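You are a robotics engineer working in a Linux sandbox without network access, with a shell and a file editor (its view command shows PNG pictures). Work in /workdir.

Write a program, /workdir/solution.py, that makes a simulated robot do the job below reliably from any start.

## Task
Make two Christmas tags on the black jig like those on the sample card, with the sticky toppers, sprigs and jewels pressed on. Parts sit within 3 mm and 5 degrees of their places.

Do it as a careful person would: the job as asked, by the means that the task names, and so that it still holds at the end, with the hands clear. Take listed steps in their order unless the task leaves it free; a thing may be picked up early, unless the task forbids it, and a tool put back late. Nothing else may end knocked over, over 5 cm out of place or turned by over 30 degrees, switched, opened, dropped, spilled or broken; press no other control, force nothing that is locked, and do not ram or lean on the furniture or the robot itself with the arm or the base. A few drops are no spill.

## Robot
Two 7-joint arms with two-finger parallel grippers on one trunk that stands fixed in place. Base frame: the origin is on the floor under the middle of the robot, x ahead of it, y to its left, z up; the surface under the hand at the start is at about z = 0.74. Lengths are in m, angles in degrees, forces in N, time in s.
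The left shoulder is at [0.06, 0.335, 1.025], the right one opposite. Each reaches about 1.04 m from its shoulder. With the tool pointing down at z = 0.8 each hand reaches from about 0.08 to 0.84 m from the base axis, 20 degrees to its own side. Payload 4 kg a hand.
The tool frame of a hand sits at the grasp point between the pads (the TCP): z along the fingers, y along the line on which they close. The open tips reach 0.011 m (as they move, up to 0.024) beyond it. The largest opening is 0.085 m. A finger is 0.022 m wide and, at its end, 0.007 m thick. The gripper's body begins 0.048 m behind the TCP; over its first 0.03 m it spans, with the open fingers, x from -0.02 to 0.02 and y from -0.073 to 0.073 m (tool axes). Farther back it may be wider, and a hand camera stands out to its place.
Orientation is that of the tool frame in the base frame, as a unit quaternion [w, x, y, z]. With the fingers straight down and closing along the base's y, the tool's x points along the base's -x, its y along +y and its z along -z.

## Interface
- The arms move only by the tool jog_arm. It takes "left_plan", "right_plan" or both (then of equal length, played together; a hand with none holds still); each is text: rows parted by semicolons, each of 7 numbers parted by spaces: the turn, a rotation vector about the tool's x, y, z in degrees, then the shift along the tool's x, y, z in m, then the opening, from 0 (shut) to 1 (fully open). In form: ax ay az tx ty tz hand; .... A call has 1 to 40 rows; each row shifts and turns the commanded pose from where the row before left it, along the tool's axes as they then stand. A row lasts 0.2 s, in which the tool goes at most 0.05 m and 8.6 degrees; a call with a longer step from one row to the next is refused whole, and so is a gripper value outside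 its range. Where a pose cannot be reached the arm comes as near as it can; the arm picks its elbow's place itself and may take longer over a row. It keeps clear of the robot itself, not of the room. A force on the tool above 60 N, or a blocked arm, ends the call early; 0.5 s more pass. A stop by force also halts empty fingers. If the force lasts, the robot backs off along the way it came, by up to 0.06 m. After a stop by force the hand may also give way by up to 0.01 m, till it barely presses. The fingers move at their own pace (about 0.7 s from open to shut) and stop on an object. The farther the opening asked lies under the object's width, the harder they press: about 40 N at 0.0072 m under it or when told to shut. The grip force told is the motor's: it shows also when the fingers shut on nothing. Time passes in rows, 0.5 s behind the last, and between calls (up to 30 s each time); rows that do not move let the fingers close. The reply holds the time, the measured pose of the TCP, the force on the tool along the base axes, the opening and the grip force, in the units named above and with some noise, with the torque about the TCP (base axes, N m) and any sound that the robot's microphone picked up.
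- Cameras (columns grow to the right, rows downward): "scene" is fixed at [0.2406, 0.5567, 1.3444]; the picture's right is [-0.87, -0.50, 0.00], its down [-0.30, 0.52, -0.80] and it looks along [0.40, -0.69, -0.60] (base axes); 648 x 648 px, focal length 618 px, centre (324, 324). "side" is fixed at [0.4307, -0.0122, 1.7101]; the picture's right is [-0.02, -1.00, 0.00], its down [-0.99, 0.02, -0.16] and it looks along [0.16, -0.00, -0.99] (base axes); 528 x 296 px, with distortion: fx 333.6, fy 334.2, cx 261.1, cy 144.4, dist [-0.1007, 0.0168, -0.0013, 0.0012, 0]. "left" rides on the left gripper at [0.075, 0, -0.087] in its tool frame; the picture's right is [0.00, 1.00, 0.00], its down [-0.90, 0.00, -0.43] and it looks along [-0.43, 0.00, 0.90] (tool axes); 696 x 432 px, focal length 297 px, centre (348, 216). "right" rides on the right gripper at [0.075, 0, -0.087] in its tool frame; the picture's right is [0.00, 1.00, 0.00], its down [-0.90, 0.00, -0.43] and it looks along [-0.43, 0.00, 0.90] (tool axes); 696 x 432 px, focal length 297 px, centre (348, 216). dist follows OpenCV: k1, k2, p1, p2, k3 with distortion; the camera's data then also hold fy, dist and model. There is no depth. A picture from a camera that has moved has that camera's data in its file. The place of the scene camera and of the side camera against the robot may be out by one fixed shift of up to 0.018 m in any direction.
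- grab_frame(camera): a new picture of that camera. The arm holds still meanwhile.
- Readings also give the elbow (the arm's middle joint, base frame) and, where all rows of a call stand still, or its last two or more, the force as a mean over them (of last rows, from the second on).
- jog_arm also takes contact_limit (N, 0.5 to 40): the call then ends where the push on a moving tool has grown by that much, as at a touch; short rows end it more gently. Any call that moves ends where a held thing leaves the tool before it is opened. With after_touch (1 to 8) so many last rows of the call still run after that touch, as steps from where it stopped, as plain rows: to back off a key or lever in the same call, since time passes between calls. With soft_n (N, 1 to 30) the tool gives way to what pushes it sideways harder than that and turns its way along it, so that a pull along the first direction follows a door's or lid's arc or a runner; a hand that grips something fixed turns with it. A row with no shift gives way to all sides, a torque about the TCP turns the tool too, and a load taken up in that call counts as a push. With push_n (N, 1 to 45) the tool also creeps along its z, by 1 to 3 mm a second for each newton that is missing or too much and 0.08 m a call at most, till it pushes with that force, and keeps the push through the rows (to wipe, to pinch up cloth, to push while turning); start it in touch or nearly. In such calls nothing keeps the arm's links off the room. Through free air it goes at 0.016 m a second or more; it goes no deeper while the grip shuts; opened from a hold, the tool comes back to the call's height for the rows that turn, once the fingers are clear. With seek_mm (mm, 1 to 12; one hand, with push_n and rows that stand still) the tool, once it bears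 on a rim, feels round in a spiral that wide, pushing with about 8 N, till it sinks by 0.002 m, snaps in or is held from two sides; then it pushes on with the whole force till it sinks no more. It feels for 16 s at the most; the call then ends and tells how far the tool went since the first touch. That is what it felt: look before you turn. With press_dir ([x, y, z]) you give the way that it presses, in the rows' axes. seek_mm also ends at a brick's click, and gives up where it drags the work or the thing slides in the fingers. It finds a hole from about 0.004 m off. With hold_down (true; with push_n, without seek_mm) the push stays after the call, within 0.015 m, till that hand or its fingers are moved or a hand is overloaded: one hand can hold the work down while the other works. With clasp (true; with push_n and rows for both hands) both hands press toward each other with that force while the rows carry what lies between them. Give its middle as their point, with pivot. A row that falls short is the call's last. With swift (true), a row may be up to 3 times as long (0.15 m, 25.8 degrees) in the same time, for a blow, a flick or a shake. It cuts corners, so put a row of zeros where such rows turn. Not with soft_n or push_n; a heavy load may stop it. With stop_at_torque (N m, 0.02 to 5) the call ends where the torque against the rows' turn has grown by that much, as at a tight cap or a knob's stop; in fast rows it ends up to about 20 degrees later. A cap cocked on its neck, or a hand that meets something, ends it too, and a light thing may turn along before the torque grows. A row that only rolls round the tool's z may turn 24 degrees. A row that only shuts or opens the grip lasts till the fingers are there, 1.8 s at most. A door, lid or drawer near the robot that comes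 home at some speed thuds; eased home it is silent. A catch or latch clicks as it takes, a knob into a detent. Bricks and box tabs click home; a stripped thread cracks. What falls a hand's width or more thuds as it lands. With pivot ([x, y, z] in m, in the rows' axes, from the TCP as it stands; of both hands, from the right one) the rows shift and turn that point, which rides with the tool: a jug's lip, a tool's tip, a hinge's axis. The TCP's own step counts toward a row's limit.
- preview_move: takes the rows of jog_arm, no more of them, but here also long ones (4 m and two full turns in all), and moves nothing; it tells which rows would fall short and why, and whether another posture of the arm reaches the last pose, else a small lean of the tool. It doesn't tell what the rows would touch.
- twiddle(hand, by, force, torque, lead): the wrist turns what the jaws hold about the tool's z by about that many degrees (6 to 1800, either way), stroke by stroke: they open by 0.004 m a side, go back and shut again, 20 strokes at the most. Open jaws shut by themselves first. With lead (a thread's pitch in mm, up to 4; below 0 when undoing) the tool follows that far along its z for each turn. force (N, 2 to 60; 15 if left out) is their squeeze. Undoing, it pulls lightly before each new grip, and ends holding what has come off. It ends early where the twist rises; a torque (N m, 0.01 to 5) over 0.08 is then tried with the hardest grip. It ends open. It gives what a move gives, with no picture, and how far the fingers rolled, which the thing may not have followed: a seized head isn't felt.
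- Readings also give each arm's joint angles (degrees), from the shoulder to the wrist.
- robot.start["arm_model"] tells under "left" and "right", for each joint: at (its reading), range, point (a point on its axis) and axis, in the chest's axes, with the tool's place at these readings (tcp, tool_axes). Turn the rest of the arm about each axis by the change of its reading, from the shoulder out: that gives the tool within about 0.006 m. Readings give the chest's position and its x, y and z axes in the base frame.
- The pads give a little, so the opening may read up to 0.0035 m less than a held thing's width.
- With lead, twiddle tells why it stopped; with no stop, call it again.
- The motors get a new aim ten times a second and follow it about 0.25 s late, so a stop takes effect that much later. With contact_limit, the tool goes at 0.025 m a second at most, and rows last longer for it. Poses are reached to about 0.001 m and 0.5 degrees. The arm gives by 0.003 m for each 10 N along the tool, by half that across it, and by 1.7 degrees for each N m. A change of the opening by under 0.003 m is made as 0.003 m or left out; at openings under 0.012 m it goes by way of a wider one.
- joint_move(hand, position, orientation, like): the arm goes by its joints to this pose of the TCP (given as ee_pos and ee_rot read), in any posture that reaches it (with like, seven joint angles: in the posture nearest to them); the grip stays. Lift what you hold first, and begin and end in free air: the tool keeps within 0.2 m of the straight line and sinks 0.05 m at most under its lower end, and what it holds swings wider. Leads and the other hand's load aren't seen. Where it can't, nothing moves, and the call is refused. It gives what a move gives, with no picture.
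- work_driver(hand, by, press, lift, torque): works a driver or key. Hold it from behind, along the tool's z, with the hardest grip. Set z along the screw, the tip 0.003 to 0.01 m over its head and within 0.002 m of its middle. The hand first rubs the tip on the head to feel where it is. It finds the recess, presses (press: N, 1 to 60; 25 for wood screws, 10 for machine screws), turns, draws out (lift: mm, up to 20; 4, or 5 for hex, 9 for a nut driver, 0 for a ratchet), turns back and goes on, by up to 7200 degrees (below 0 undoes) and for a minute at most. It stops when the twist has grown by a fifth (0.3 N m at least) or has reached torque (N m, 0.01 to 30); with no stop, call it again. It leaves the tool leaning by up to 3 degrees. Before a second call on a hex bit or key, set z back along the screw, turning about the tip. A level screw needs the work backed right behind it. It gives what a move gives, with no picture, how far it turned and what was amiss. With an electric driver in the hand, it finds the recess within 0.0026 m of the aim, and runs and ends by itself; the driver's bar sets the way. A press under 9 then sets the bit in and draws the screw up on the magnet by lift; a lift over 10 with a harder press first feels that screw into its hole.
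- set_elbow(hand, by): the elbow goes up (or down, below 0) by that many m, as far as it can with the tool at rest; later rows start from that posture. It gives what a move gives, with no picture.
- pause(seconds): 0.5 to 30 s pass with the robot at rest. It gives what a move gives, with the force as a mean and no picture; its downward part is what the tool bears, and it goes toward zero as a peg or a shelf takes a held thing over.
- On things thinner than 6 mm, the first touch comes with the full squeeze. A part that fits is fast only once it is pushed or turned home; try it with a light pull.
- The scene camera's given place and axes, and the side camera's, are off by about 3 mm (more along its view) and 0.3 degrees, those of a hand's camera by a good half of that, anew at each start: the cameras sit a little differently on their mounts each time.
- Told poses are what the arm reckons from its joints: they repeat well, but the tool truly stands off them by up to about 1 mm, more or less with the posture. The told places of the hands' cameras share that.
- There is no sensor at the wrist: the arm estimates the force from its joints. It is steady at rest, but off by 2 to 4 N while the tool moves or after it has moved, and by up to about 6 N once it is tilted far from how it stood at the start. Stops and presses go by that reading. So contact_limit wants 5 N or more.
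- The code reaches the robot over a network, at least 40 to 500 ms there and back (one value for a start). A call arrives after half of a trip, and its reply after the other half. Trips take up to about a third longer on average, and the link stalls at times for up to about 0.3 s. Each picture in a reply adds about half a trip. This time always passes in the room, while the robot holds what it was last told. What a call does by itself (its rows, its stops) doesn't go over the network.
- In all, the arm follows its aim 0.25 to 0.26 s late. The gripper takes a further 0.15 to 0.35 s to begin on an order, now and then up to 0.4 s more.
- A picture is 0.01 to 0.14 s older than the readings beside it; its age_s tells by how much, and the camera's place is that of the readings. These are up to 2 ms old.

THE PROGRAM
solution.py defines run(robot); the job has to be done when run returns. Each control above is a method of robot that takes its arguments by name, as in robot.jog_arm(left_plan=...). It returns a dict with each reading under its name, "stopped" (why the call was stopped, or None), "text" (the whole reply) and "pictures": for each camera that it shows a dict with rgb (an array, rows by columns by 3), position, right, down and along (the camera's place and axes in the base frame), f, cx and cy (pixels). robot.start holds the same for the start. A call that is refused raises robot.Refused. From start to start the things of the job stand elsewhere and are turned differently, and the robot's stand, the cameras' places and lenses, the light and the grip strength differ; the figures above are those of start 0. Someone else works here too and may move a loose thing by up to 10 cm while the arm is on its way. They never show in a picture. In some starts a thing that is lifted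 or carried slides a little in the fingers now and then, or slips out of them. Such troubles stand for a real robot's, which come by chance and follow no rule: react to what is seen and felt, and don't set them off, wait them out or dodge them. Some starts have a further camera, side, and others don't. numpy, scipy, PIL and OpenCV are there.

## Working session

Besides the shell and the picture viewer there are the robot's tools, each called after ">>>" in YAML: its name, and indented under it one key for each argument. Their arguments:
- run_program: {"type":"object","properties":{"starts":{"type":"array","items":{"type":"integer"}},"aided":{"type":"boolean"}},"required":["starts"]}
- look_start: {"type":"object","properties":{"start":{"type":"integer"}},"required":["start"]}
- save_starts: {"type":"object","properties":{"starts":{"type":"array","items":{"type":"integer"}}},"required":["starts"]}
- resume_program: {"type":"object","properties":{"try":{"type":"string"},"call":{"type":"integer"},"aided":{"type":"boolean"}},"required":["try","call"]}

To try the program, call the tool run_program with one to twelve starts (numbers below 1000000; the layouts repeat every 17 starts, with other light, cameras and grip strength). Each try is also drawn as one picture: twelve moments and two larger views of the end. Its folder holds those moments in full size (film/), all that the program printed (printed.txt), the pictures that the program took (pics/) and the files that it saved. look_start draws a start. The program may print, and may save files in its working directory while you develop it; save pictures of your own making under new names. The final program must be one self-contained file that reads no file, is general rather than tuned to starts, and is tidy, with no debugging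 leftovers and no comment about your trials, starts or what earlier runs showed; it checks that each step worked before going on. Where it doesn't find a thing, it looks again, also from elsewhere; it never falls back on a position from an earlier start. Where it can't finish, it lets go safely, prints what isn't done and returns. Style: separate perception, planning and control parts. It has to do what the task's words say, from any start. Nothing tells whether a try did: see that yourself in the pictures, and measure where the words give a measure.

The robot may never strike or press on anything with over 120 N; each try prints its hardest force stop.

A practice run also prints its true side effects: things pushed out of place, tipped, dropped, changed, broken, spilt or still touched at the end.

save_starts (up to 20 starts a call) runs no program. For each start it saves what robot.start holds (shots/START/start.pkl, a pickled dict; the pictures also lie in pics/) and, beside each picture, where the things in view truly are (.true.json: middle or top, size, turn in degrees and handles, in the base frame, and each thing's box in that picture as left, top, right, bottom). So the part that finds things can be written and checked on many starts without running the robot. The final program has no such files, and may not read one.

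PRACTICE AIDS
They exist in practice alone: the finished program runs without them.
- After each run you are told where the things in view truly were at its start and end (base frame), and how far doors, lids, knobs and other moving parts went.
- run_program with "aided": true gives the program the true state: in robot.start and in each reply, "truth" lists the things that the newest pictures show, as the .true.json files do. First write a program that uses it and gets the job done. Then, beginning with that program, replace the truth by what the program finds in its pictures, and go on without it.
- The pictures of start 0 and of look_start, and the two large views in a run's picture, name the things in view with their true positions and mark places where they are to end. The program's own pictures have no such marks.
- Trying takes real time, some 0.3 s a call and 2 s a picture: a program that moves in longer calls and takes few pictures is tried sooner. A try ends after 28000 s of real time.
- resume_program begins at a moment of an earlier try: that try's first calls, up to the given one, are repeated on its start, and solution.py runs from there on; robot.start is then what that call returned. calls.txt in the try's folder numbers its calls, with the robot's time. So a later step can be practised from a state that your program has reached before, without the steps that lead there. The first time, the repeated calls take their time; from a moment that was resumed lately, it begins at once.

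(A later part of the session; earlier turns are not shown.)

```bash
cd /workdir && cat src/d_planning.py src/e_control.py
```

```text
# --------------------------------------------------------------------------------------
# Planning
# --------------------------------------------------------------------------------------

@dataclass(frozen=True)
class Part:
    """A kind of part and how it may be handled."""
    shape: Shape
    step: int     # the leaflet's step in which it is put on
    holds: tuple  # (yaw of the hand, middle of the contact along the pad, allowed shifts of the pad)
    wall: float   # height of the sides that the pads can bear on
    clearance: float = 1.1 * MM  # of the fingertips over its underside, to keep them off the glue


def holds(*rows):
    """Holds in degrees and mm, each also with the hand turned half round."""
    return tuple((np.radians(yaw + half), sign * middle * MM, tuple(MM * np.array(shifts)))
                 for yaw, middle, shifts in rows for half, sign in ((0, 1), (180, -1)))


TAG_HOLDS = holds((0, 0, (0, -12, 12, -24, 24)))
TOPPER_HOLDS = holds((0, 10, (0,)))
SPRIG_SHIFTS = (0, -2, 2, -4, 4, -6, 6)
JEWEL_HOLDS = holds(*((yaw, 0, SPRIG_SHIFTS) for yaw in range(-90, 90, 9)))

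TAGS = [Part(shape, 2, TAG_HOLDS, 2 * MM, -6 * MM) for shape in (BURGUNDY_TAG, RAINBOW_TAG)]

# What goes on each tag, in an order that leaves room for the fingers.
TRIMMINGS = {
    RAINBOW_TAG: [Part(BERRY_SPRIG, 3, holds((90, -2, (0,)), (0, 0, SPRIG_SHIFTS)), 3.8 * MM),
                  Part(FIR_SPRIG, 3, holds((0, 0, SPRIG_SHIFTS)), 3.8 * MM),
                  Part(WHITE_TOPPER, 3, TOPPER_HOLDS, 4.2 * MM),
                  Part(SILVER_JEWEL, 4, JEWEL_HOLDS, Jewel.WALL)],
    BURGUNDY_TAG: [Part(GOLD_TOPPER, 3, TOPPER_HOLDS, 4.2 * MM),
                   *3 * [Part(GOLD_JEWEL, 4, JEWEL_HOLDS, Jewel.WALL)]],
}

APPROACH_GAP = 3.5 * MM
RELEASE_GAP = 1.8 * MM
DODGE = 0.7 * MM
LEAST_OVERLAP = 1.9 * MM   # of a pad and the side that it bears on
PEDESTAL_ROOM = 6 * MM     # for the fingertips under the edge of a part on its pedestal
REACH_MARGIN = MM * np.array([4, 0, 20, 0])
CROWN_OPENING = 10.1 * MM  # of the fingers that press on the steep slopes of a jewel
PITCHES = np.radians([0, *(sign * size for size in (3, 6, 9, 12, 15, 18, 21, 24) for sign in (1, -1))])


@dataclass
class Grip:
    """How a thing is held: the TCP's pose in the thing's frame, the hand's pitch, and the width held."""
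    pose: np.ndarray
    pitch: float
    width: float

    @property
    def clearance(self):
        """The height of the fingertips' lowest corner over the thing's underside."""
        return self.pose[2] - tip_drop(self.width, self.pitch)

    @property
    def depth(self):
        """How far the fingertips stand out under the thing."""
        return max(-self.clearance, 0)


@dataclass
class Transfer:
    """A way to take a part and to lay it."""
    grip: Grip
    spin: float         # the turn that a jewel is taken to have when gripped
    offset: np.ndarray  # from the part's place, to make room for the fingers
    gap: float          # between each finger and the part on the way down to it


def tool_axes(yaw, pitch):
    """Fingers down; at yaw 0 they close along y and a pitch leans their tips forward."""
    cos, sin = np.cos(pitch), np.sin(pitch)
    return turn(yaw) @ np.array([[-cos, 0, sin], [0, 1, 0], [-sin, 0, -cos]])


def beyond_reach(side, pose, pitch):
    """The level vector by which pose lies beyond the reach of the left (1) or right (-1) arm."""
    wrist = pose[:3] - WRIST_TO_TCP * tool_axes(pose[3], pitch)[:, 2] - SHOULDER * [1, side, 1]
    out = np.hypot(wrist[0], wrist[1])
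    return wrist * [1, 1, 0] * max(1 - np.sqrt(WRIST_REACH ** 2 - wrist[2] ** 2) / out, 0)


def least_pitch(side, pose):
    """The smallest pitch that brings the hand as near to pose as any does."""
    pitches = np.radians([0, 5, -5, 10, -10, 15, -15, 20, -20, 25, -25])
    return min(pitches, key=lambda pitch: np.linalg.norm(beyond_reach(side, pose, pitch)) + 0.08 * abs(pitch))


def bearing(side, point):
    """The direction in which an arm stretches to reach point."""
    return np.arctan2(point[1] - side * SHOULDER[1], point[0] - SHOULDER[0])


def unwound(side, yaw):
    """The yaw on the one turn that this arm's wrist has: mostly to its own side."""
    return side * (wrap(side * yaw - np.radians(125)) + np.radians(125))


def easy_yaw(side, point):
    """A yaw that looks ahead and keeps the wrist off its stop."""
    return side * max(side * bearing(side, point) + np.radians(12), 0)


def awkwardness(side, tcp):
    """A cost for turning the hand far from ahead, or toward the wrist's stop."""
    past_stop = side * (bearing(side, tcp) - unwound(side, tcp[3]))
    return 0.5 * unwound(side, tcp[3]) ** 2 + 25 * max(past_stop, 0)


def make_grip(part, yaw, middle, shift, pitch, room):
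    """The grip on a part with this much room under it, or None where the pads would not get enough of it."""
    outline = part.shape.outline @ turn(yaw)[:2, :2]
    across = outline[np.abs(outline[:, 0] - middle - shift) < FINGER_HALF_WIDTH, 1]
    slope = np.sin(pitch)
    highest = part.wall - LEAST_OVERLAP + shift * slope - FINGER_HALF_WIDTH * abs(slope)
    if highest < -room:
        return None
    tip_height = np.clip(part.clearance, -room, highest) + FINGER_HALF_WIDTH * abs(slope)
    tip = np.array([middle + shift, (across.max() + across.min()) / 2, tip_height])
    tcp = tip - tip_reach(np.ptp(across)) * np.array([slope, 0, -np.cos(pitch)])
    return Grip(np.r_[turn(yaw) @ tcp, yaw], pitch, np.ptp(across))


def finger_room(tcp, grip, gap, obstacles):
    """How far each finger, opened by gap, stays from obstacles (n, 2); below 0 where it meets them."""
    local = (obstacles - tcp[:2]) @ turn(tcp[3])[:2, :2]
    along = np.abs(local[:, :1] - (tip_reach(grip.width) - 3 * MM) * np.sin(grip.pitch)) - FINGER_HALF_WIDTH
    half = (FINGER_THICKNESS + gap) / 2
    across = np.abs(local[:, 1:] * [1, -1] - grip.width / 2 - half) - half
    outside = np.hypot(np.maximum(along, 0), np.maximum(across, 0))
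    return np.min(outside + np.minimum(np.maximum(along, across), 0), axis=0, initial=np.inf)


def finger_middles(tcp, opening):
    """The spots (2, 2) under the middles of the two fingers."""
    return np.array([compose(tcp, [0, side * (opening + FINGER_THICKNESS) / 2, 0, 0])[:2] for side in (-1, 1)])


def crowding(tcp, grip, gap, obstacles):
    """A cost for fingers that come near obstacles."""
    return float(np.sum(np.maximum(3.5 - finger_room(tcp, grip, gap, obstacles) / MM, 0) ** 2))


def pin_footprints(pad):
    rims = np.vstack([circle_edges(pin[:2], pin[2], 0, 12)[:, :3] for pin in PAD_PINS])
    return spread(pad, rims)[0, :, :2]


def reachable_grip(part, side, ends, hold, room):
    """The most upright grip of this hold with which the arm reaches the part at all of ends."""
    for pitch in PITCHES:
        grip = make_grip(part, *hold, pitch, room)
        if grip and not any(beyond_reach(side, compose(end, grip.pose) + REACH_MARGIN, pitch).any() for end in ends):
            return grip
    return None


def plan_transfers(part, side, source, target, near_source, near_target, raised):
    """Ways for an arm to take a part from source to target past obstacles, best first.
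    raised tells that the part lies on its pedestal, with room under its edges."""
    near_source, near_target = (points[np.linalg.norm(points - pose[:2], axis=1) < 0.06]
                                for points, pose in ((near_source, source), (near_target, target)))
    plans = []
    for (yaw, middle, shifts), spin in itertools.product(part.holds, range(part.shape.symmetry)):
        spun = source + [0, 0, 0, 2 * np.pi * spin / part.shape.symmetry]
        for shift in shifts:
            grip = reachable_grip(part, side, (spun, target), (yaw, middle, shift), PEDESTAL_ROOM * raised)
            if grip is None:
                continue
            taking = compose(spun, grip.pose)
            room = finger_room(taking, grip, 0, near_source).min()
            gap = np.clip(room - 1 * MM, RELEASE_GAP, APPROACH_GAP)
            cost = (30 * abs(grip.pitch) + 0.5 * abs(shift) / MM + 5 * max(part.clearance - grip.clearance, 0) / MM
                    + 2 * (spin != 0) + awkwardness(side, taking) + crowding(taking, grip, APPROACH_GAP, near_source))
            for dodge in (0, -DODGE, DODGE):
                offset = np.r_[turn(yaw) @ [0, dodge, 0], 0]
                laying = compose(compose(target, offset), grip.pose)
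                extra = 2 * (dodge != 0) + awkwardness(side, laying) + crowding(laying, grip, RELEASE_GAP, near_target)
                plans.append((cost + extra, Transfer(grip, spun[3] - source[3], offset, gap)))
    return [plan for _, plan in sorted(plans, key=lambda item: item[0])]


def make_touch(shape, yaw, shift, pitch):
    """How the fingertips bear on a laid part: shut on a flat top, or astride a jewel's crown,
    which clings to them less."""
    if isinstance(shape, Jewel):
        opening, edge = CROWN_OPENING, -shift
        height = np.interp(opening / 2, *shape.profile[:0:-1].T)
    else:
        opening, edge, height = 0, np.sign(pitch) * FINGER_HALF_WIDTH, shape.height
    tcp = height * UP - tool_axes(yaw, pitch) @ [edge, 0, tip_reach(opening)]
    return Grip(np.r_[tcp, yaw], pitch, opening)


def plan_press(shape, side, pose, obstacles):
    """The best way for an arm to press on a part that lies at pose among obstacles, or None."""
    obstacles = obstacles[np.linalg.norm(obstacles - pose[:2], axis=1) < 0.04]
    options = []
    for yaw, shift in itertools.product(np.radians(range(0, 360, 15)), MM * np.array([0, -2.5, 2.5, -5, 5])):
        touches = (make_touch(shape, yaw, shift, pitch) for pitch in PITCHES)
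        touch = next((touch for touch in touches
                      if not beyond_reach(side, compose(pose, touch.pose) + REACH_MARGIN, touch.pitch).any()), None)
        if touch:
            tcp = compose(pose, touch.pose)
            overhang = max(2 * FINGER_HALF_WIDTH + 8 * MM - np.ptp(shape.outline @ turn(yaw)[:2, 0]), 0)
            options.append((30 * abs(touch.pitch) + (0.5 * abs(shift) + overhang) / MM + awkwardness(side, tcp)
                            + crowding(tcp, touch, 0, obstacles), touch))
    return min(options, key=lambda option: option[0], default=(0, None))[1]


# --------------------------------------------------------------------------------------
# Control
# --------------------------------------------------------------------------------------

OVERSHOOT = 6 * MM  # how far past a surface a hand aims so as to feel it
MEETING = np.array([0.45, 0.0, 0.98])  # where a part goes from hand to hand
CORNER_PITCH = np.radians(35)  # with it, the corners of one hand's pads fit between the other's


class Arm:
    """One arm with its gripper and camera. side is 1 for the left and -1 for the right."""
    ROWS_PER_CALL = 40
    ROW_TURN = np.radians(8)
    CLEAR_HEIGHT = TABLE + 0.085
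    TOUCH = 6.0
    GIVE = 0.72 * MM  # the aim runs ahead of the tool by this for each newton
    PUSH_LEAN = 0.28  # a push that is aimed straight down also drives outward from the shoulder

    def __init__(self, robot, side):
        self.robot, self.side = robot, side
        self.name = "left" if side > 0 else "right"
        self.height_error = 0.0
        self.mount_error = np.zeros(3)
        self.gains = np.ones(3)
        self.reading = robot.start
        self.aim = self.tool
        self.opening = MAX_OPENING
        self.held_width = None
        self.taken_at = None
        self.strain = np.zeros(4)

    @property
    def tool(self):
        """The measured place and axes of the TCP."""
        w, x, y, z = self.reading[self.name + "_ee_rot"]
        place = np.array(self.reading[self.name + "_ee_pos"]) - self.height_error * UP
        return place, Rotation.from_quat([x, y, z, w]).as_matrix()

    @staticmethod
    def _stance(tool):
        """Pose and pitch for a place and axes."""
        place, axes = tool
        return np.r_[place, np.arctan2(-axes[0, 1], axes[1, 1])], np.arctan2(-axes[2, 0], -axes[2, 2])

    @property
    def pose(self):
        return self._stance(self.tool)[0]

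    @property
    def pitch(self):
        return self._stance(self.aim)[1]

    @property
    def width(self):
        return self.reading[self.name + "_grip_width"]

    @property
    def upward_force(self):
        return self.reading[self.name + "_wrist_force"][2]

    @property
    def tip_height(self):
        pose, pitch = self._stance(self.tool)
        return pose[2] - tip_drop(self.width, pitch)

    def _path(self, stops, step):
        """Places and axes, a row apart, from the aim through stops, each a pose and a pitch."""
        path, (pose, pitch) = [], self._stance(self.aim)
        here = np.r_[pose[:3], unwound(self.side, pose[3]), pitch]
        for pose, pitch in stops:
            there = np.r_[pose[:3], unwound(self.side, pose[3]), pitch]
            count = max(np.linalg.norm(there[:3] - here[:3]) / step, np.linalg.norm(there[3:] - here[3:]) / self.ROW_TURN)
            for point in np.linspace(here, there, int(count) + 2)[1:]:
                path.append((point[:3] - beyond_reach(self.side, point[:4], point[4]), tool_axes(*point[3:])))
            here = there
        return path

    def _plan(self, path):
        rows = []
        for (start, axes), (end, end_axes) in zip([self.aim] + path, path):
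            spin = Rotation.from_matrix(axes.T @ end_axes).as_rotvec(degrees=True)
            rows.append(" ".join(f"{value:.6f}" for value in (*spin, *(end - start) @ axes, self.opening / MAX_OPENING)))
        return {self.name + "_plan": ";".join(rows)}

    def _play(self, path, **options):
        """Run a path. Returns why it was stopped, or None."""
        stopped = None
        for first in range(0, len(path), self.ROWS_PER_CALL):
            piece = path[first:first + self.ROWS_PER_CALL]
            self.reading = self.robot.jog_arm(**self._plan(piece), **options)
            stopped = self.reading["stopped"]
            self.aim = self.tool if stopped else piece[-1]
            if stopped:
                break
        if self.held_width is not None and not self.holding():
            raise Trouble("it slipped from the fingers")
        return stopped

    def move(self, *stops, step=0.03):
        """Go through stops in free air and come to rest."""
        for allowed in (2.5 * MM, 5 * MM):
            path = self._path(stops, step)
            stopped = self._play(path + path[-1:])
            miss = np.linalg.norm(self.tool[0] - path[-1][0])
            if not stopped and miss < allowed:
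                return
            self.aim, stops = self.tool, stops[-1:]
            only_let_go = stopped and "left the tool" in stopped and self.held_width is None
            if (stopped or miss > 10 * MM) and not only_let_go:
                break
        raise Trouble(f"the {self.name} arm did not get there ({stopped or 'it fell short'})")

    def shift(self, by, step, force=TOUCH):
        """Shift and turn the aim gently. Returns whether this force stopped the hand."""
        aim, pitch = self._stance(self.aim)
        return bool(self._play(self._path([(aim + by, pitch)], step), contact_limit=force))

    def can_reach(self, stops):
        path = self._path(stops, 0.1)
        path = path[::-(len(path) // self.ROWS_PER_CALL + 1)][::-1]
        return "fall short" not in self.robot.preview_move(**self._plan(path))["text"]

    def route(self, pose, pitch, height=CLEAR_HEIGHT):
        """Stops that lead up to height, across, and down to pose."""
        here, own_pitch = self._stance(self.aim)
        stops = [(np.r_[here[:2], height, here[3]], own_pitch)] if here[2] < height - 1 * MM else []
        if pose[2] < height:
            stops.append((np.r_[pose[:2], height, pose[3]], pitch))
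        return stops + [(pose, pitch)]

    def travel(self, pose, opening=None):
        """Take the empty hand to pose, as upright as its reach allows."""
        self.rise_to(self.CLEAR_HEIGHT)
        self.opening = self.opening if opening is None else opening
        self.move(*self.route(pose, least_pitch(self.side, pose)))

    def rise_to(self, z, step=0.015):
        pose, pitch = self._stance(self.aim)
        if pose[2] < z - 1 * MM:
            self.move((np.r_[pose[:2], z, pose[3]], pitch), step=step)

    def settle(self, pose, tolerance=0.4 * MM):
        """Nudge the aim till the measured pose is at pose, or something is in the way."""
        for gain in (1.0, 0.7, 0.7, 0.7):
            error = np.r_[(pose - self.pose)[:3], wrap(pose[3] - self.pose[3])]
            if np.abs(error[:3]).max() < tolerance and abs(error[3]) < np.radians(0.6):
                return
            if self.shift(gain * error, 2 * MM):
                return

    def feel_down(self, z, step=1 * MM):
        """Lower the TCP toward z. Returns whether something stopped it."""
        return self.shift(np.array([0, 0, z - self.pose[2], 0]), step)

    def glide(self, *shifts):
        """Shift the aim slowly by each of these in turn, whatever the hand feels."""
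        aim, pitch = self._stance(self.aim)
        path = self._path([(aim + shift, pitch) for shift in np.cumsum(shifts, axis=0)], 1.5 * MM)
        self._play(path + path[-1:])

    def bear_down(self, z, force):
        """Lower the TCP to z, where it meets a thing, and stay pushing on that with about this force."""
        way = np.r_[turn(bearing(self.side, self.pose)) @ [-self.PUSH_LEAN, 0, -1], 0]
        unloaded, missing, gap = self.upward_force, force, self.pose[2] - z
        for _ in range(3):
            self.glide([0, 0, -gap, 0], missing * self.GIVE * way)
            self.strain = self.strain + missing * self.GIVE * way
            missing, gap = force - (self.upward_force - unloaded), 0
            if missing < force / 4:
                return
        self.ease_off(0.01)
        raise Trouble("nothing was felt under the fingers")

    def rock(self, angle, edge):
        """Pitch the hand about the line across its fingertips that lies edge from their middle."""
        aim, pitch = self._stance(self.aim)
        pivot = np.array([np.sign(angle) * edge, 0, tip_reach(self.width)])
        stops = [(aim + np.r_[(self.aim[1] - tool_axes(aim[3], other)) @ pivot, 0], other)
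                 for other in np.linspace(pitch, pitch + angle, 6)[1:]]
        if not beyond_reach(self.side, *stops[-1]).any():
            self._play(self._path(stops, 3 * MM))

    def ease_off(self, height, dab=0.0):
        """Take back the push and rise by height. In between, dab once more with this share of the push."""
        strain, self.strain = self.strain, np.zeros(4)
        hop, rest = np.r_[1.5 * MM * UP, 0], np.zeros(4)
        again = [hop, -hop, dab * strain, rest, rest, -dab * strain] if dab else []
        self.glide(-strain, *again, np.r_[height * UP, 0])

    def wiggle(self, angle=np.radians(5)):
        """Turn the hand to and fro, which loosens a held thing that is stuck down."""
        aim, pitch = self._stance(self.aim)
        self._play(self._path([(aim + [0, 0, 0.5 * MM, yaw], pitch) for yaw in (angle, angle, -angle, -angle, 0)], 2 * MM))

    def set_opening(self, opening):
        """Move the fingers, and wait till they are there or have closed on something."""
        self.opening = float(np.clip(opening, 0, MAX_OPENING))
        for _ in range(3):
            self._play([self.aim])
            if abs(self.width - self.opening) < 1.5 * MM or self.holding():
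                return

    def grasp(self, width):
        """Close on a thing of this width. Returns whether one is held; if not, the fingers are open again."""
        opening = self.opening
        self.set_opening(width - SQUEEZE)
        if abs(self.width - width) < 3 * MM and self.holding():
            self.held_width, self.taken_at = self.width, (self.pose, self.pitch)
            return True
        self.set_opening(opening)
        return False

    def holding(self):
        return self.width > self.opening + 1 * MM and self.reading[self.name + "_grip_force"] > 4

    def release(self, gap=RELEASE_GAP):
        if self.held_width is not None:
            opening, self.held_width = self.held_width + 2 * gap, None
            self.set_opening(opening)

    def put_down(self, pose, pitch):
        """Carry the held thing over to pose and lower it till it touches."""
        above = pose + [0, 0, 0.01, 0]
        self.move(*self.route(above, pitch, max(above[2], self.pose[2]) + 0.015), step=0.02)
        self.settle(above)
        self.feel_down(TABLE + tip_drop(self.width, pitch) - OVERSHOOT, step=2 * MM)

    def roll(self, angle):
        """Turn the hand about its fingers' axis."""
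        place, axes = self.aim
        path = [(place, axes @ turn(part)) for part in np.linspace(0, angle, int(abs(angle) / self.ROW_TURN) + 2)]
        self._play(path[1:] + path[-1:])

    def take_over(self, giver, spot, width):
        """Take a thing from the other hand, crosswise and from its far side, which turns it over.
        spot is the middle of its near side in the giver's tool frame."""
        yaw, pitch, back = self.side * np.pi / 2, CORNER_PITCH - np.pi / 2, np.array([0, self.side, 0, 0])
        for arm in (self, giver):
            arm.rise_to(MEETING[2])
        giver.move((np.r_[MEETING, -yaw], -np.pi / 2), step=0.02)
        giver.roll(self.side * np.pi / 2)
        corner = giver.tool[0] + giver.tool[1] @ spot + 1.2 * MM * UP
        tcp = np.r_[corner - tool_axes(yaw, pitch) @ [FINGER_HALF_WIDTH, 0, tip_reach(width)], yaw]
        try:
            self.opening = width + 2 * APPROACH_GAP
            self.move((tcp + 0.06 * back, pitch), (tcp + 12 * MM * back, pitch), step=0.02)
            self.settle(tcp + 10 * MM * back)
            self.shift(-13 * MM * back, 1 * MM)
            if not self.grasp(width):
                raise Trouble("the other hand could not take it")
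            giver.release()
        finally:
            self.move((tcp + 0.06 * back, pitch), step=0.01)
            giver.roll(-self.side * np.pi / 2)
            (giver if giver.held_width is None else self).park()

    def look(self):
        picture = dict(self.robot.grab_frame(camera=self.name)["pictures"][self.name])
        picture["position"] = np.array(picture["position"]) - self.height_error * UP
        return View(picture, self.tool, self.width, self.mount_error, self.gains)

    def look_from(self, pose):
        self.travel(pose, MAX_OPENING)
        return self.look()

    def set_height(self, error):
        """Take in that the arm's heights read this much too high."""
        self.height_error += error
        self.aim = (self.aim[0] - error * UP, self.aim[1])

    @property
    def parking(self):
        return np.array([0.42, 0.38 * self.side, 1.0, np.radians(40) * self.side])

    def park(self):
        if apart(self.pose, self.parking) > 0.02:
            self.travel(self.parking)

    def unfold(self):
        """Go to the parking place in the elbow-out posture that unwound() counts on."""
        axes = tool_axes(self.parking[3], 0)
        x, y, z, w = Rotation.from_matrix(axes).as_quat()
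        try:
            self.reading = self.robot.joint_move(hand=self.name, position=self.parking[:3].tolist(),
                                                 orientation=[w, x, y, z], like=ELBOW_OUT)
            self.aim = self.tool
        except self.robot.Refused:
            self.park()
```

```bash
cd /workdir && cat src/f_job.py
```

```text
# --------------------------------------------------------------------------------------
# The job
# --------------------------------------------------------------------------------------

PRESS_FORCE = 5.5
DAB = 0.65  # a press can shear the glue off again, so a dab with this share of its force follows it
ROCKS = np.radians([15, -15, 24, -24, 15, -15, 24, -24])  # to peel the fingers off a part that clings
TRIES = 7
APPROACHES = 6      # at most in one try
BENCH_DEPTH = 0.26  # beyond the jig's middle stand the leaflets
CARRY_HEIGHT = TABLE + 0.036
SEARCH_SPOTS = [(0.04, 0.19), (0.1, 0.27), (-0.04, 0.27), (0.04, 0.08), (-0.08, 0.12), (0.04, -0.05), (0.04, -0.19)]
SAMPLE_TAGS = {RAINBOW_TAG: [0.006, 0.043, CARD_TOP, 0], BURGUNDY_TAG: [0.006, -0.043, CARD_TOP, 0]}
SAMPLE_STATIONS = [(180, 0, 0, 0.09), (0, 0.03, 0, 0.06), (0, 0, 0, 0.09), (180, 0, 0.04, 0.09), (0, 0, 0.04, 0.07),
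                   (0, 0, -0.04, 0.07), (180, 0, -0.04, 0.09)]
NUDGES = MM * np.array([(0, 0), (0, 1), (0, -1), (1, 0), (-1, 0), (0, 0), (0, 1.5), (0, -1.5)])
LEVELS = TABLE + np.array([PEDESTAL_TOP, 11 * MM, 0])
LOOSE_SHAPES = list(dict.fromkeys(part.shape for part in TAGS + sum(TRIMMINGS.values(), [])))


@dataclass(eq=False)
class Task:
    """One part to put in its place: a tag on its pad, or a trimming on its tag."""
    part: Part
    base: "Task"                # the task of the tag under it; None for a tag
    place: np.ndarray           # in the frame of the tag, or of the jig
    sample: np.ndarray          # where its like lies on the sample card
    pose: np.ndarray = None     # where it lies, once it is in its place
    left_at: np.ndarray = None  # where a hand last had it
    snags: tuple = ()           # spots where the fingers could not go down beside it
    failures: int = 0
    laid: bool = False
    pressed: bool = False

    @property
    def done(self):
        return self.laid and (self.base is None or self.pressed)

    def __str__(self):
        return self.part.shape.name + (f" on the {self.base}" if self.base else "")


class Job:
    def __init__(self, robot):
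        self.robot = robot
        self.arms = {side: Arm(robot, side) for side in (1, -1)}
        self.jig = self.card = None
        self.tasks = []
        self.board_yaw = {1: 0.0, -1: 0.0}

    def arm(self, side):
        """The arm of this side, with the other one out of its way."""
        self.arms[-side].park()
        return self.arms[side]

    def side_of(self, point):
        return 1 if point[1] > self.jig[1] else -1

    def target(self, task):
        return compose(task.base.pose if task.base else self.jig, task.place)

    # ---- Getting to know the bench ----

    def find_fixture(self, shape, spots):
        """Look down on spots in turn till the shape is seen."""
        for x, y in spots:
            arm = self.arm(1 if y > 0 else -1)
            view = arm.look_from(np.array([x, y, TABLE + 0.22, easy_yaw(arm.side, (x, y))]))
            found = search(shape, view, np.array([x + 0.05, y, TABLE, 0]), 0.22, np.radians(32))
            if found and found[0][1] > SURE:
                return found[0][0]
        raise Trouble(f"the {shape.name} was not found")

    def calibrate(self, arm):
        """Learn the arm's height error by touching a pad, and its camera's place and colour cast
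        from views of the jig with the hand turned different ways."""
        pad = compose(self.jig, [0, arm.side * PAD_OFFSET, PAD_TOP + tip_reach(0), 0])
        arm.travel(pad + [0, 0, 0.025, 0], 0)
        if not arm.feel_down(pad[2] - 0.02, step=4 * MM):
            raise Trouble("the jig was not felt")
        arm.rise_to(arm.pose[2] + 3 * MM)
        if not arm.feel_down(arm.pose[2] - 3 * MM - OVERSHOOT):
            raise Trouble("the jig was not felt")
        arm.set_height(arm.pose[2] - pad[2])

        rows, places, yaws = [], [], []
        for yaw in np.radians([0, 180, 90, 135, 45]):
            view = arm.look_from(self.jig + [0, 0, 0.125, arm.side * yaw])
            pose, _ = track(JIG, view, self.jig, reach=12 * MM, swing=np.radians(3))
            pose = refine(JIG, [view], pose, free_height=True)
            if JIG.quality(view, pose) > SURE:
                rows.append(np.c_[-view.tool[1], np.eye(3)[:, :2]])
                places.append(pose[:3] - TABLE * UP)
                yaws.append(pose[3])
            if len(rows) == 2:
                solution = np.linalg.lstsq(np.vstack(rows), np.concatenate(places), rcond=None)[0]
                arm.mount_error, arm.gains = solution[:3], colour_gains(view, pose)
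                self.jig = np.r_[solution[3:], TABLE, np.mean(yaws)]
                return
        raise Trouble("the jig was not seen clearly")

    def read_sample(self, tag):
        """Add the tasks for one tag, with the places that its trimmings have on the sample."""
        kinds = TRIMMINGS[tag.shape]
        guess = compose(self.card, SAMPLE_TAGS[tag.shape])
        arm, views = self.arm(self.side_of(guess)), []
        for yaw, dx, dy, z in SAMPLE_STATIONS:
            views.append(arm.look_from(np.r_[guess[:2] + [dx, dy], TABLE + z, np.radians(yaw)]))
            found = len(views) > 2 and read_trimmings(tag.shape, [part.shape for part in kinds], views, guess)
            if found:
                sample, poses = found
                base = Task(tag, None, np.array([0, arm.side * PAD_OFFSET, PAD_TOP, 0]), sample)
                self.tasks.append(base)
                self.tasks += [Task(part, base, relative(sample, pose), pose) for part, pose in zip(kinds, poses)]
                return
        raise Trouble(f"the sample of the {tag.shape.name} could not be read")

    def prepare(self):
        for arm in self.arms.values():
            arm.unfold()
        self.jig = self.find_fixture(JIG, [(0.55, -0.02), (0.5, 0.15), (0.5, -0.2), (0.65, 0.1), (0.4, -0.05)])
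        spots = self.jig[:2] + [(0.08, 0), (0.08, 0.08), (0.08, -0.08), (0, 0.2), (0, -0.2)]
        self.card = self.find_fixture(SAMPLE_CARD, spots)
        for tag in TAGS:
            self.calibrate(self.arm(self.side_of(compose(self.card, SAMPLE_TAGS[tag.shape]))))
            self.read_sample(tag)

    # ---- Finding a loose part ----

    def settled_things(self):
        """Shapes and poses of the sample's parts and of those in their places."""
        return [(task.part.shape, pose) for task in self.tasks for pose in (task.sample, task.pose) if pose is not None]

    def may_be_loose(self, shape, view, pose):
        """Whether a sighting is on the bench and not of a settled thing of this shape."""
        return relative(self.jig, pose)[0] < BENCH_DEPTH and all(
            apart(along_sight(view, shape, pose, place[2]), place) > 6 * MM
            for other, place in self.settled_things() if other is shape)

    def is_clear(self, pose):
        """Whether a pose lies outside all settled trimmings."""
        return not any(pose[2] < place[2] + 3 * MM and min(np.linalg.norm(footprints([(other, place)]) - pose[:2], axis=1)) < 2 * MM
                       for other, place in self.settled_things() if not other.is_large)

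    def is_on_jig(self, pose):
        return np.all(np.abs(relative(self.jig, pose)[:2]) < JIG.outline.max(axis=0))

    def is_raised(self, pose):
        """Whether a part at pose is on a pedestal."""
        return not self.is_on_jig(pose) and pose[2] > LEVELS[:2].mean()

    def stations(self, task, side):
        """Hand poses to look for a part from, each with the radius to search."""
        if task.left_at is not None:
            for yaw in (0, np.pi / 2):
                yield np.r_[task.left_at[:2], TABLE + 0.11, yaw], 0.08
        for x, y in SEARCH_SPOTS:
            yield np.r_[compose(self.jig, [x, side * y, 0, 0])[:2], TABLE + 0.15, np.pi / 2], 0.2

    def sightings(self, task):
        """Yield (arm, view, pose) wherever the part seems to lie, looking from more and more places."""
        shape, side, tried = task.part.shape, self.side_of(self.target(task)), []
        for spot, radius in self.stations(task, side):
            arm = self.arm(side if abs(spot[1] - self.jig[1]) < 0.06 else self.side_of(spot))
            view = arm.look_from(spot * [1, 1, 1, arm.side])
            for levels, yaw_range, enough in ((LEVELS[:1], np.radians(24), SURE), (LEVELS, np.pi, LIKELY)):
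                found = [item for z in levels
                         for item in search(shape, view, np.r_[spot[:2], z, self.board_yaw[side]], radius, yaw_range, 8)
                         if item[1] > enough and self.may_be_loose(shape, view, item[0])]
                for pose, _ in sorted(found, key=lambda item: -item[1])[:2]:
                    if all(apart(along_sight(view, shape, pose, other[2]), other) > 8 * MM for other in tried):
                        tried.append(pose)
                        yield arm, view, pose

    def obstacles(self, task):
        """Points that cover the jig's pins and the other trimmings that are in their places."""
        laid = [(other.part.shape, other.pose) for other in self.tasks
                if other.base and other.pose is not None and other is not task]
        pins = [pin_footprints(compose(self.jig, [0, side * PAD_OFFSET, 0, 0])) for side in self.arms]
        return np.vstack([footprints(laid), *pins])

    def plan(self, arm, task, source, neighbours):
        """The best transfer that the arm can make, or None."""
        target, fixed = self.target(task), self.obstacles(task)
        near_source = np.vstack([fixed, neighbours, *task.snags])
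        refused = []
        for plan in plan_transfers(task.part, arm.side, source, target, near_source, fixed, self.is_raised(source)):
            ends = [compose(end, plan.grip.pose) for end in (source + [0, 0, 0, plan.spin], target)]
            yaws = np.array([end[3] for end in ends])
            if any(np.abs(wrap(yaws - other)).max() < np.radians(10) for other in refused):
                continue
            if arm.can_reach([(end + [0, 0, z, 0], plan.grip.pitch) for end in ends for z in (0.02, 0, 0.02)]):
                return plan
            refused.append(yaws)
            if len(refused) > 12:
                break
        return None

    def approach(self, arm, task, view, guess):
        """Hover over a sighting and look again. Returns the part's pose and a plan, or None."""
        shape = task.part.shape
        neighbours = footprints((other, pose) for other in LOOSE_SHAPES
                                for pose, quality in search(other, view, np.r_[guess[:2], LEVELS[0], guess[3]], 0.09)
                                if quality > SURE and apart(pose, guess) > shape.radius / 2 + 6 * MM
                                and self.is_raised(pose))
        plan = self.plan(arm, task, guess, neighbours)
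        if plan is None:
            return None
        sightings = []
        for go_there in (self.stand_aside, self.hover):
            go_there(arm, plan, guess)
            close = arm.look()
            found = [item for z in LEVELS
                     for item in search(shape, close, along_sight(view, shape, guess, z), 10 * MM, np.radians(8), 1)]
            pose, quality = max(found, key=lambda item: item[1], default=(None, 0))
            if quality < LIKELY:
                return None
            sightings.append((close, pose))
        pose = triangulate(shape, sightings)
        qualities = [shape.quality(seen, pose) for seen, _ in sightings]
        if max(qualities) < SURE or min(qualities) < LIKELY or not TABLE - 4 * MM < pose[2] < LEVELS[0] + 9 * MM:
            return None
        if not self.may_be_loose(shape, close, pose) or not self.is_clear(pose):
            return None
        if self.is_raised(pose):
            pose = refine(shape, [close], along_sight(close, shape, pose, LEVELS[0]), 0.4 * MM)
        if not (self.is_raised(pose) and self.is_raised(guess)):
            plan = self.plan(arm, task, pose, neighbours)
        return plan and (pose, plan)

    def stand_aside(self, arm, plan, pose):
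        """Go to where the part is seen from another angle than from right over it."""
        tcp = compose(np.r_[pose[:2], LEVELS[0] + 0.042, pose[3] + plan.spin], plan.grip.pose)
        ways = [compose(tcp, [0, dy, 0, 0]) for dy in (-0.055, 0.055)]
        arm.travel(min(ways, key=lambda way: apart(way, SHOULDER * [1, arm.side, 1])), MAX_OPENING)

    def hover(self, arm, plan, pose):
        """Bring the opened fingers over a part, clear of anything on a pedestal."""
        tcp = compose(np.r_[pose[:2], LEVELS[0] + 0.02 + plan.grip.depth, pose[3] + plan.spin], plan.grip.pose)
        arm.opening = min(plan.grip.width + 2 * plan.gap, MAX_OPENING)
        if apart(tcp, arm.pose) > 5 * MM or abs(wrap(tcp[3] - arm.pose[3])) > np.radians(10):
            arm.move(*arm.route(tcp, plan.grip.pitch, tcp[2] + 0.02))
        else:
            arm.move((tcp, plan.grip.pitch))

    # ---- Handling a part ----

    def find(self, task):
        """An arm that has seen the part from close by, the part's pose, and a plan for it."""
        for arm, view, guess in itertools.islice(self.sightings(task), APPROACHES):
            found = self.approach(arm, task, view, guess)
            if found:
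                return arm, *found
        task.failures += 2
        raise Trouble("it was not found within reach")

    def seize(self, arm, task, pose, plan):
        """Grip the part that lies at pose. The plan's grip becomes the grip as it came to be."""
        grip, raised = plan.grip, self.is_raised(pose)
        if raised and task.part.shape.symmetry == 1:
            self.board_yaw[arm.side] = pose[3]
        self.hover(arm, plan, pose)
        task.left_at = pose = pose + [0, 0, 0, plan.spin]
        tcp = compose(pose, grip.pose)
        arm.feel_down(tcp[2] + grip.depth + task.part.shape.height + 4 * MM, step=4 * MM)
        arm.settle(np.r_[tcp[:2], arm.pose[2], tcp[3]], 0.6 * MM)
        if raised:
            stopped = arm.feel_down(tcp[2], step=2 * MM)
            excess = (arm.pose[2] - tcp[2]) * stopped
        else:
            stopped = arm.feel_down(tcp[2] - OVERSHOOT)
            excess = arm.tip_height - pose[2]
            if stopped and excess > -2.5 * MM:
                pose[2], tcp[2] = pose[2] + excess, tcp[2] + excess
        if excess > 2.2 * MM:
            task.snags += (finger_middles(arm.pose, arm.width),)
            raise Trouble("the fingers met something on the way down")
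        if raised or task.base:
            arm.settle(tcp, 0.5 * MM)
        if not arm.grasp(grip.width):
            raise Trouble("the fingers did not close on it")
        grip.pose = relative(pose, arm.pose)
        if task.base and self.is_on_jig(pose):
            arm.wiggle()

    def sight_in_hand(self, arm, task, grip):
        """The grip as it is seen to be now; as it was made, if the part can't be made out.
        Notes where the tag under the part lies."""
        view, gripped = arm.look(), compose(arm.pose, inverse(grip.pose))
        if task.base:
            self.sight_tag(task.base, view)
        floor = min(self.target(task)[2], gripped[2])
        pose, quality = track_held(task.part.shape.in_hand, view, gripped, arm.pose[3], floor)
        return Grip(relative(pose, arm.pose), grip.pitch, grip.width) if quality > LIKELY else grip

    def lay(self, arm, task, plan):
        """Carry the held part to its place, line it up by sight and lower it till it touches."""
        stand_off = plan.grip.depth if task.base else 0  # beside a pad there is room for the fingertips
        above = compose(compose(self.target(task), plan.offset), plan.grip.pose) + [0, 0, stand_off + 11 * MM, 0]
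        carry = CARRY_HEIGHT + plan.grip.depth + plan.grip.pose[2]
        arm.move(*arm.route(above, plan.grip.pitch, carry), step=0.02)
        grip = self.sight_in_hand(arm, task, plan.grip)
        for nudge in NUDGES:
            offset = plan.offset + np.r_[turn(grip.pose[3]) @ [*nudge, 0], 0]
            tcp = compose(compose(self.target(task), offset), grip.pose) + [0, 0, stand_off, 0]
            arm.settle(tcp + [0, 0, 8.5 * MM, 0])
            if task.base and not arm.feel_down(tcp[2] + 3 * MM, step=2 * MM):
                arm.settle(np.r_[tcp[:2], arm.pose[2], tcp[3]])
            arm.feel_down(tcp[2] - OVERSHOOT)
            grip = self.sight_in_hand(arm, task, plan.grip)
            error = relative(compose(self.target(task), offset), compose(arm.pose, inverse(grip.pose)))
            if error[2] < stand_off + 2 * MM:
                if task.base and misfit(error) > 0.6:
                    tcp = compose(compose(self.target(task), offset), grip.pose)
                    arm.settle(np.r_[tcp[:2], arm.pose[2], tcp[3]])
                return
            arm.rise_to(tcp[2] + 8.5 * MM)
        raise Trouble("it would not go down in its place")

    def unsettle(self, tag):
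        """Note that the trimmings on this tag may be knocked loose and want pressing again."""
        for task in self.tasks:
            if task.base is tag:
                task.pressed = False

    def put_on(self, task):
        arm, pose, plan = self.find(task)
        self.unsettle(task.base or task)
        self.seize(arm, task, pose, plan)
        self.lay(arm, task, plan)
        arm.release()
        task.left_at = arm.pose

    def stays_behind(self, arm, shape, pose, dab=0.0):
        """Lift the fingers off a part that they bear on. Returns whether it is still where it lay."""
        loaded = arm.look()
        arm.ease_off(4.5 * MM, dab)
        if share_followed(shape, pose, loaded, arm.look()) > 0.4:
            return False
        arm.rise_to(arm.pose[2] + 0.03)
        return track(shape, arm.look(), pose)[1] > LIKELY

    def peel_off(self, arm, shape, pose, touch):
        """Free the fingers from a part that they have lifted: put it back, then rock them on its top."""
        tcp = compose(pose, touch.pose)
        top = tcp + [0, 0, shape.height - touch.clearance, 0]
        if arm.width > touch.width + 1 * MM:
            arm.move((tcp, touch.pitch), step=4 * MM)
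            arm.set_opening(arm.width + 2 * RELEASE_GAP)
        for angle in ROCKS:
            arm.move((top + [0, 0, 1.5 * MM, 0], touch.pitch), step=4 * MM)
            arm.set_opening(0)
            arm.bear_down(top[2], 7 + 8 * abs(angle))
            arm.rock(angle, min(shape.radius / 2, FINGER_HALF_WIDTH))
            if self.stays_behind(arm, shape, pose):
                return
        arm.wiggle()

    def press_on(self, task):
        """Press a laid trimming onto its tag from above, and see to it that it stays behind."""
        shape, arm = task.part.shape, self.arm(self.side_of(task.base.pose))
        touch = plan_press(shape, arm.side, task.pose, self.obstacles(task))
        if touch is None:
            raise Trouble("it is out of reach")
        overview = compose(task.pose, touch.pose) + [0, 0, 0.035, 0]
        arm.rise_to(overview[2])
        arm.set_opening(0)  # a narrow opening comes out truest from shut
        arm.opening = touch.width
        arm.move(*arm.route(overview, touch.pitch, overview[2]))
        pose, quality = track(shape, arm.look(), task.pose)
        if quality < LIKELY:
            raise Trouble("it is not seen where it was laid")
        tcp = compose(pose, touch.pose)
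        arm.move((tcp + [0, 0, 4.5 * MM, 0], touch.pitch), step=0.01)
        arm.settle(tcp + [0, 0, 2.5 * MM, 0], 0.5 * MM)
        arm.bear_down(tcp[2], PRESS_FORCE)
        if not self.stays_behind(arm, shape, pose, DAB):
            self.unsettle(task.base)
            self.peel_off(arm, shape, pose, touch)
            raise Trouble("it clung to the fingers")

    # ---- Checking ----

    def place_views(self, task):
        """Yield views of a task's place from different sides."""
        tag = task.base or task
        middle, arm = (self.target(tag) + self.target(task)) / 2, self.arm(self.side_of(self.target(tag)))
        for dy, yaw in ((0, 0), (0, np.pi / 2), (0.03, 0), (0, np.pi)):
            yield arm.look_from(np.r_[middle[:2] + [0.03 * np.cos(yaw), dy], TABLE + 0.085, arm.side * yaw])

    def sight_tag(self, tag, view):
        """Whether a tag is seen lying flat between its pins. If so, notes where it lies."""
        shape, target = tag.part.shape, self.target(tag)
        pose, quality = track(shape, view, target, reach=3 * MM, swing=np.radians(3))
        free = refine(shape, [view], pose, 0.4 * MM, free_height=True)
        seated = quality > SURE and free[2] < target[2] + 1.9 * MM and misfit(relative(target, pose)) < 0.7
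        if seated:
            tag.pose = pose
        return seated

    def inspect(self, task):
        """Look whether the part and its tag are in their places, and note it."""
        tag, errors, tag_seen = task.base or task, [], False
        for view in self.place_views(task):
            if not self.sight_tag(tag, view):
                continue
            tag_seen = True
            if task is tag:
                break
            pose, quality = track(task.part.shape, view, self.target(task))
            if quality > SURE:
                errors.append(relative(self.target(task), pose))
                if len(errors) > 1 or misfit(errors[0]) < 0.5:
                    break
        tag.laid = tag_seen
        if not tag_seen:
            tag.pose = None
        elif task.base:
            error = np.mean(errors, axis=0) if errors else None
            task.laid = bool(errors) and misfit(error) < (0.7 if task.failures < 3 and not task.laid else 0.85)
            task.pose = compose(self.target(task), error) if task.laid else None
        return tag.laid and task.laid

    # ---- The whole ----

    def advance(self, task):
        """Take a task one step on, and check that step: lay the part, or else press it on."""
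        if task.failures and self.inspect(task) and task.done:
            return
        if task.base and not task.base.laid:
            raise Trouble("its tag is not on the pins")
        if task.laid:
            self.press_on(task)
            task.pressed = True
        else:
            self.put_on(task)
        if not self.inspect(task):
            raise Trouble("it is not in its place")

    def let_go(self, task):
        """Put back what a hand still holds, and lift the hands clear."""
        for arm in self.arms.values():
            if arm.held_width is not None:
                with suppress(Trouble, self.robot.Refused):
                    if arm.holding():
                        arm.put_down(*arm.taken_at)
                task.left_at = arm.pose
                arm.release()
            arm.rise_to(arm.CLEAR_HEIGHT)

    def next_task(self):
        """Lay the parts in the leaflet's order, then press them on, tag by tag and the jewels first."""
        waiting = [task for task in self.tasks
                   if not task.done and task.failures < TRIES and (task.base is None or task.base.laid)]
        to_lay = sorted((task for task in waiting if not task.laid), key=lambda task: task.part.step)
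        return next(iter(to_lay + waiting[::-1]), None)

    def work(self):
        self.prepare()
        for task in iter(self.next_task, None):
            try:
                self.advance(task)
            except (Trouble, self.robot.Refused) as trouble:
                print(f"{task}: {trouble}")
                task.failures += 1
                self.let_go(task)
        for arm in self.arms.values():
            arm.park()

    def run(self):
        try:
            self.work()
        except (Trouble, self.robot.Refused) as trouble:
            print(f"Stopped: {trouble}")
        missing = [str(task) for task in self.tasks if not task.done]
        if sum(task.base is None for task in self.tasks) < len(TAGS):
            print("Not done: both tags")
        else:
            print("Not done: " + ", ".join(missing) if missing else "Both tags are made.")


def run(robot):
    Job(robot).run()
```

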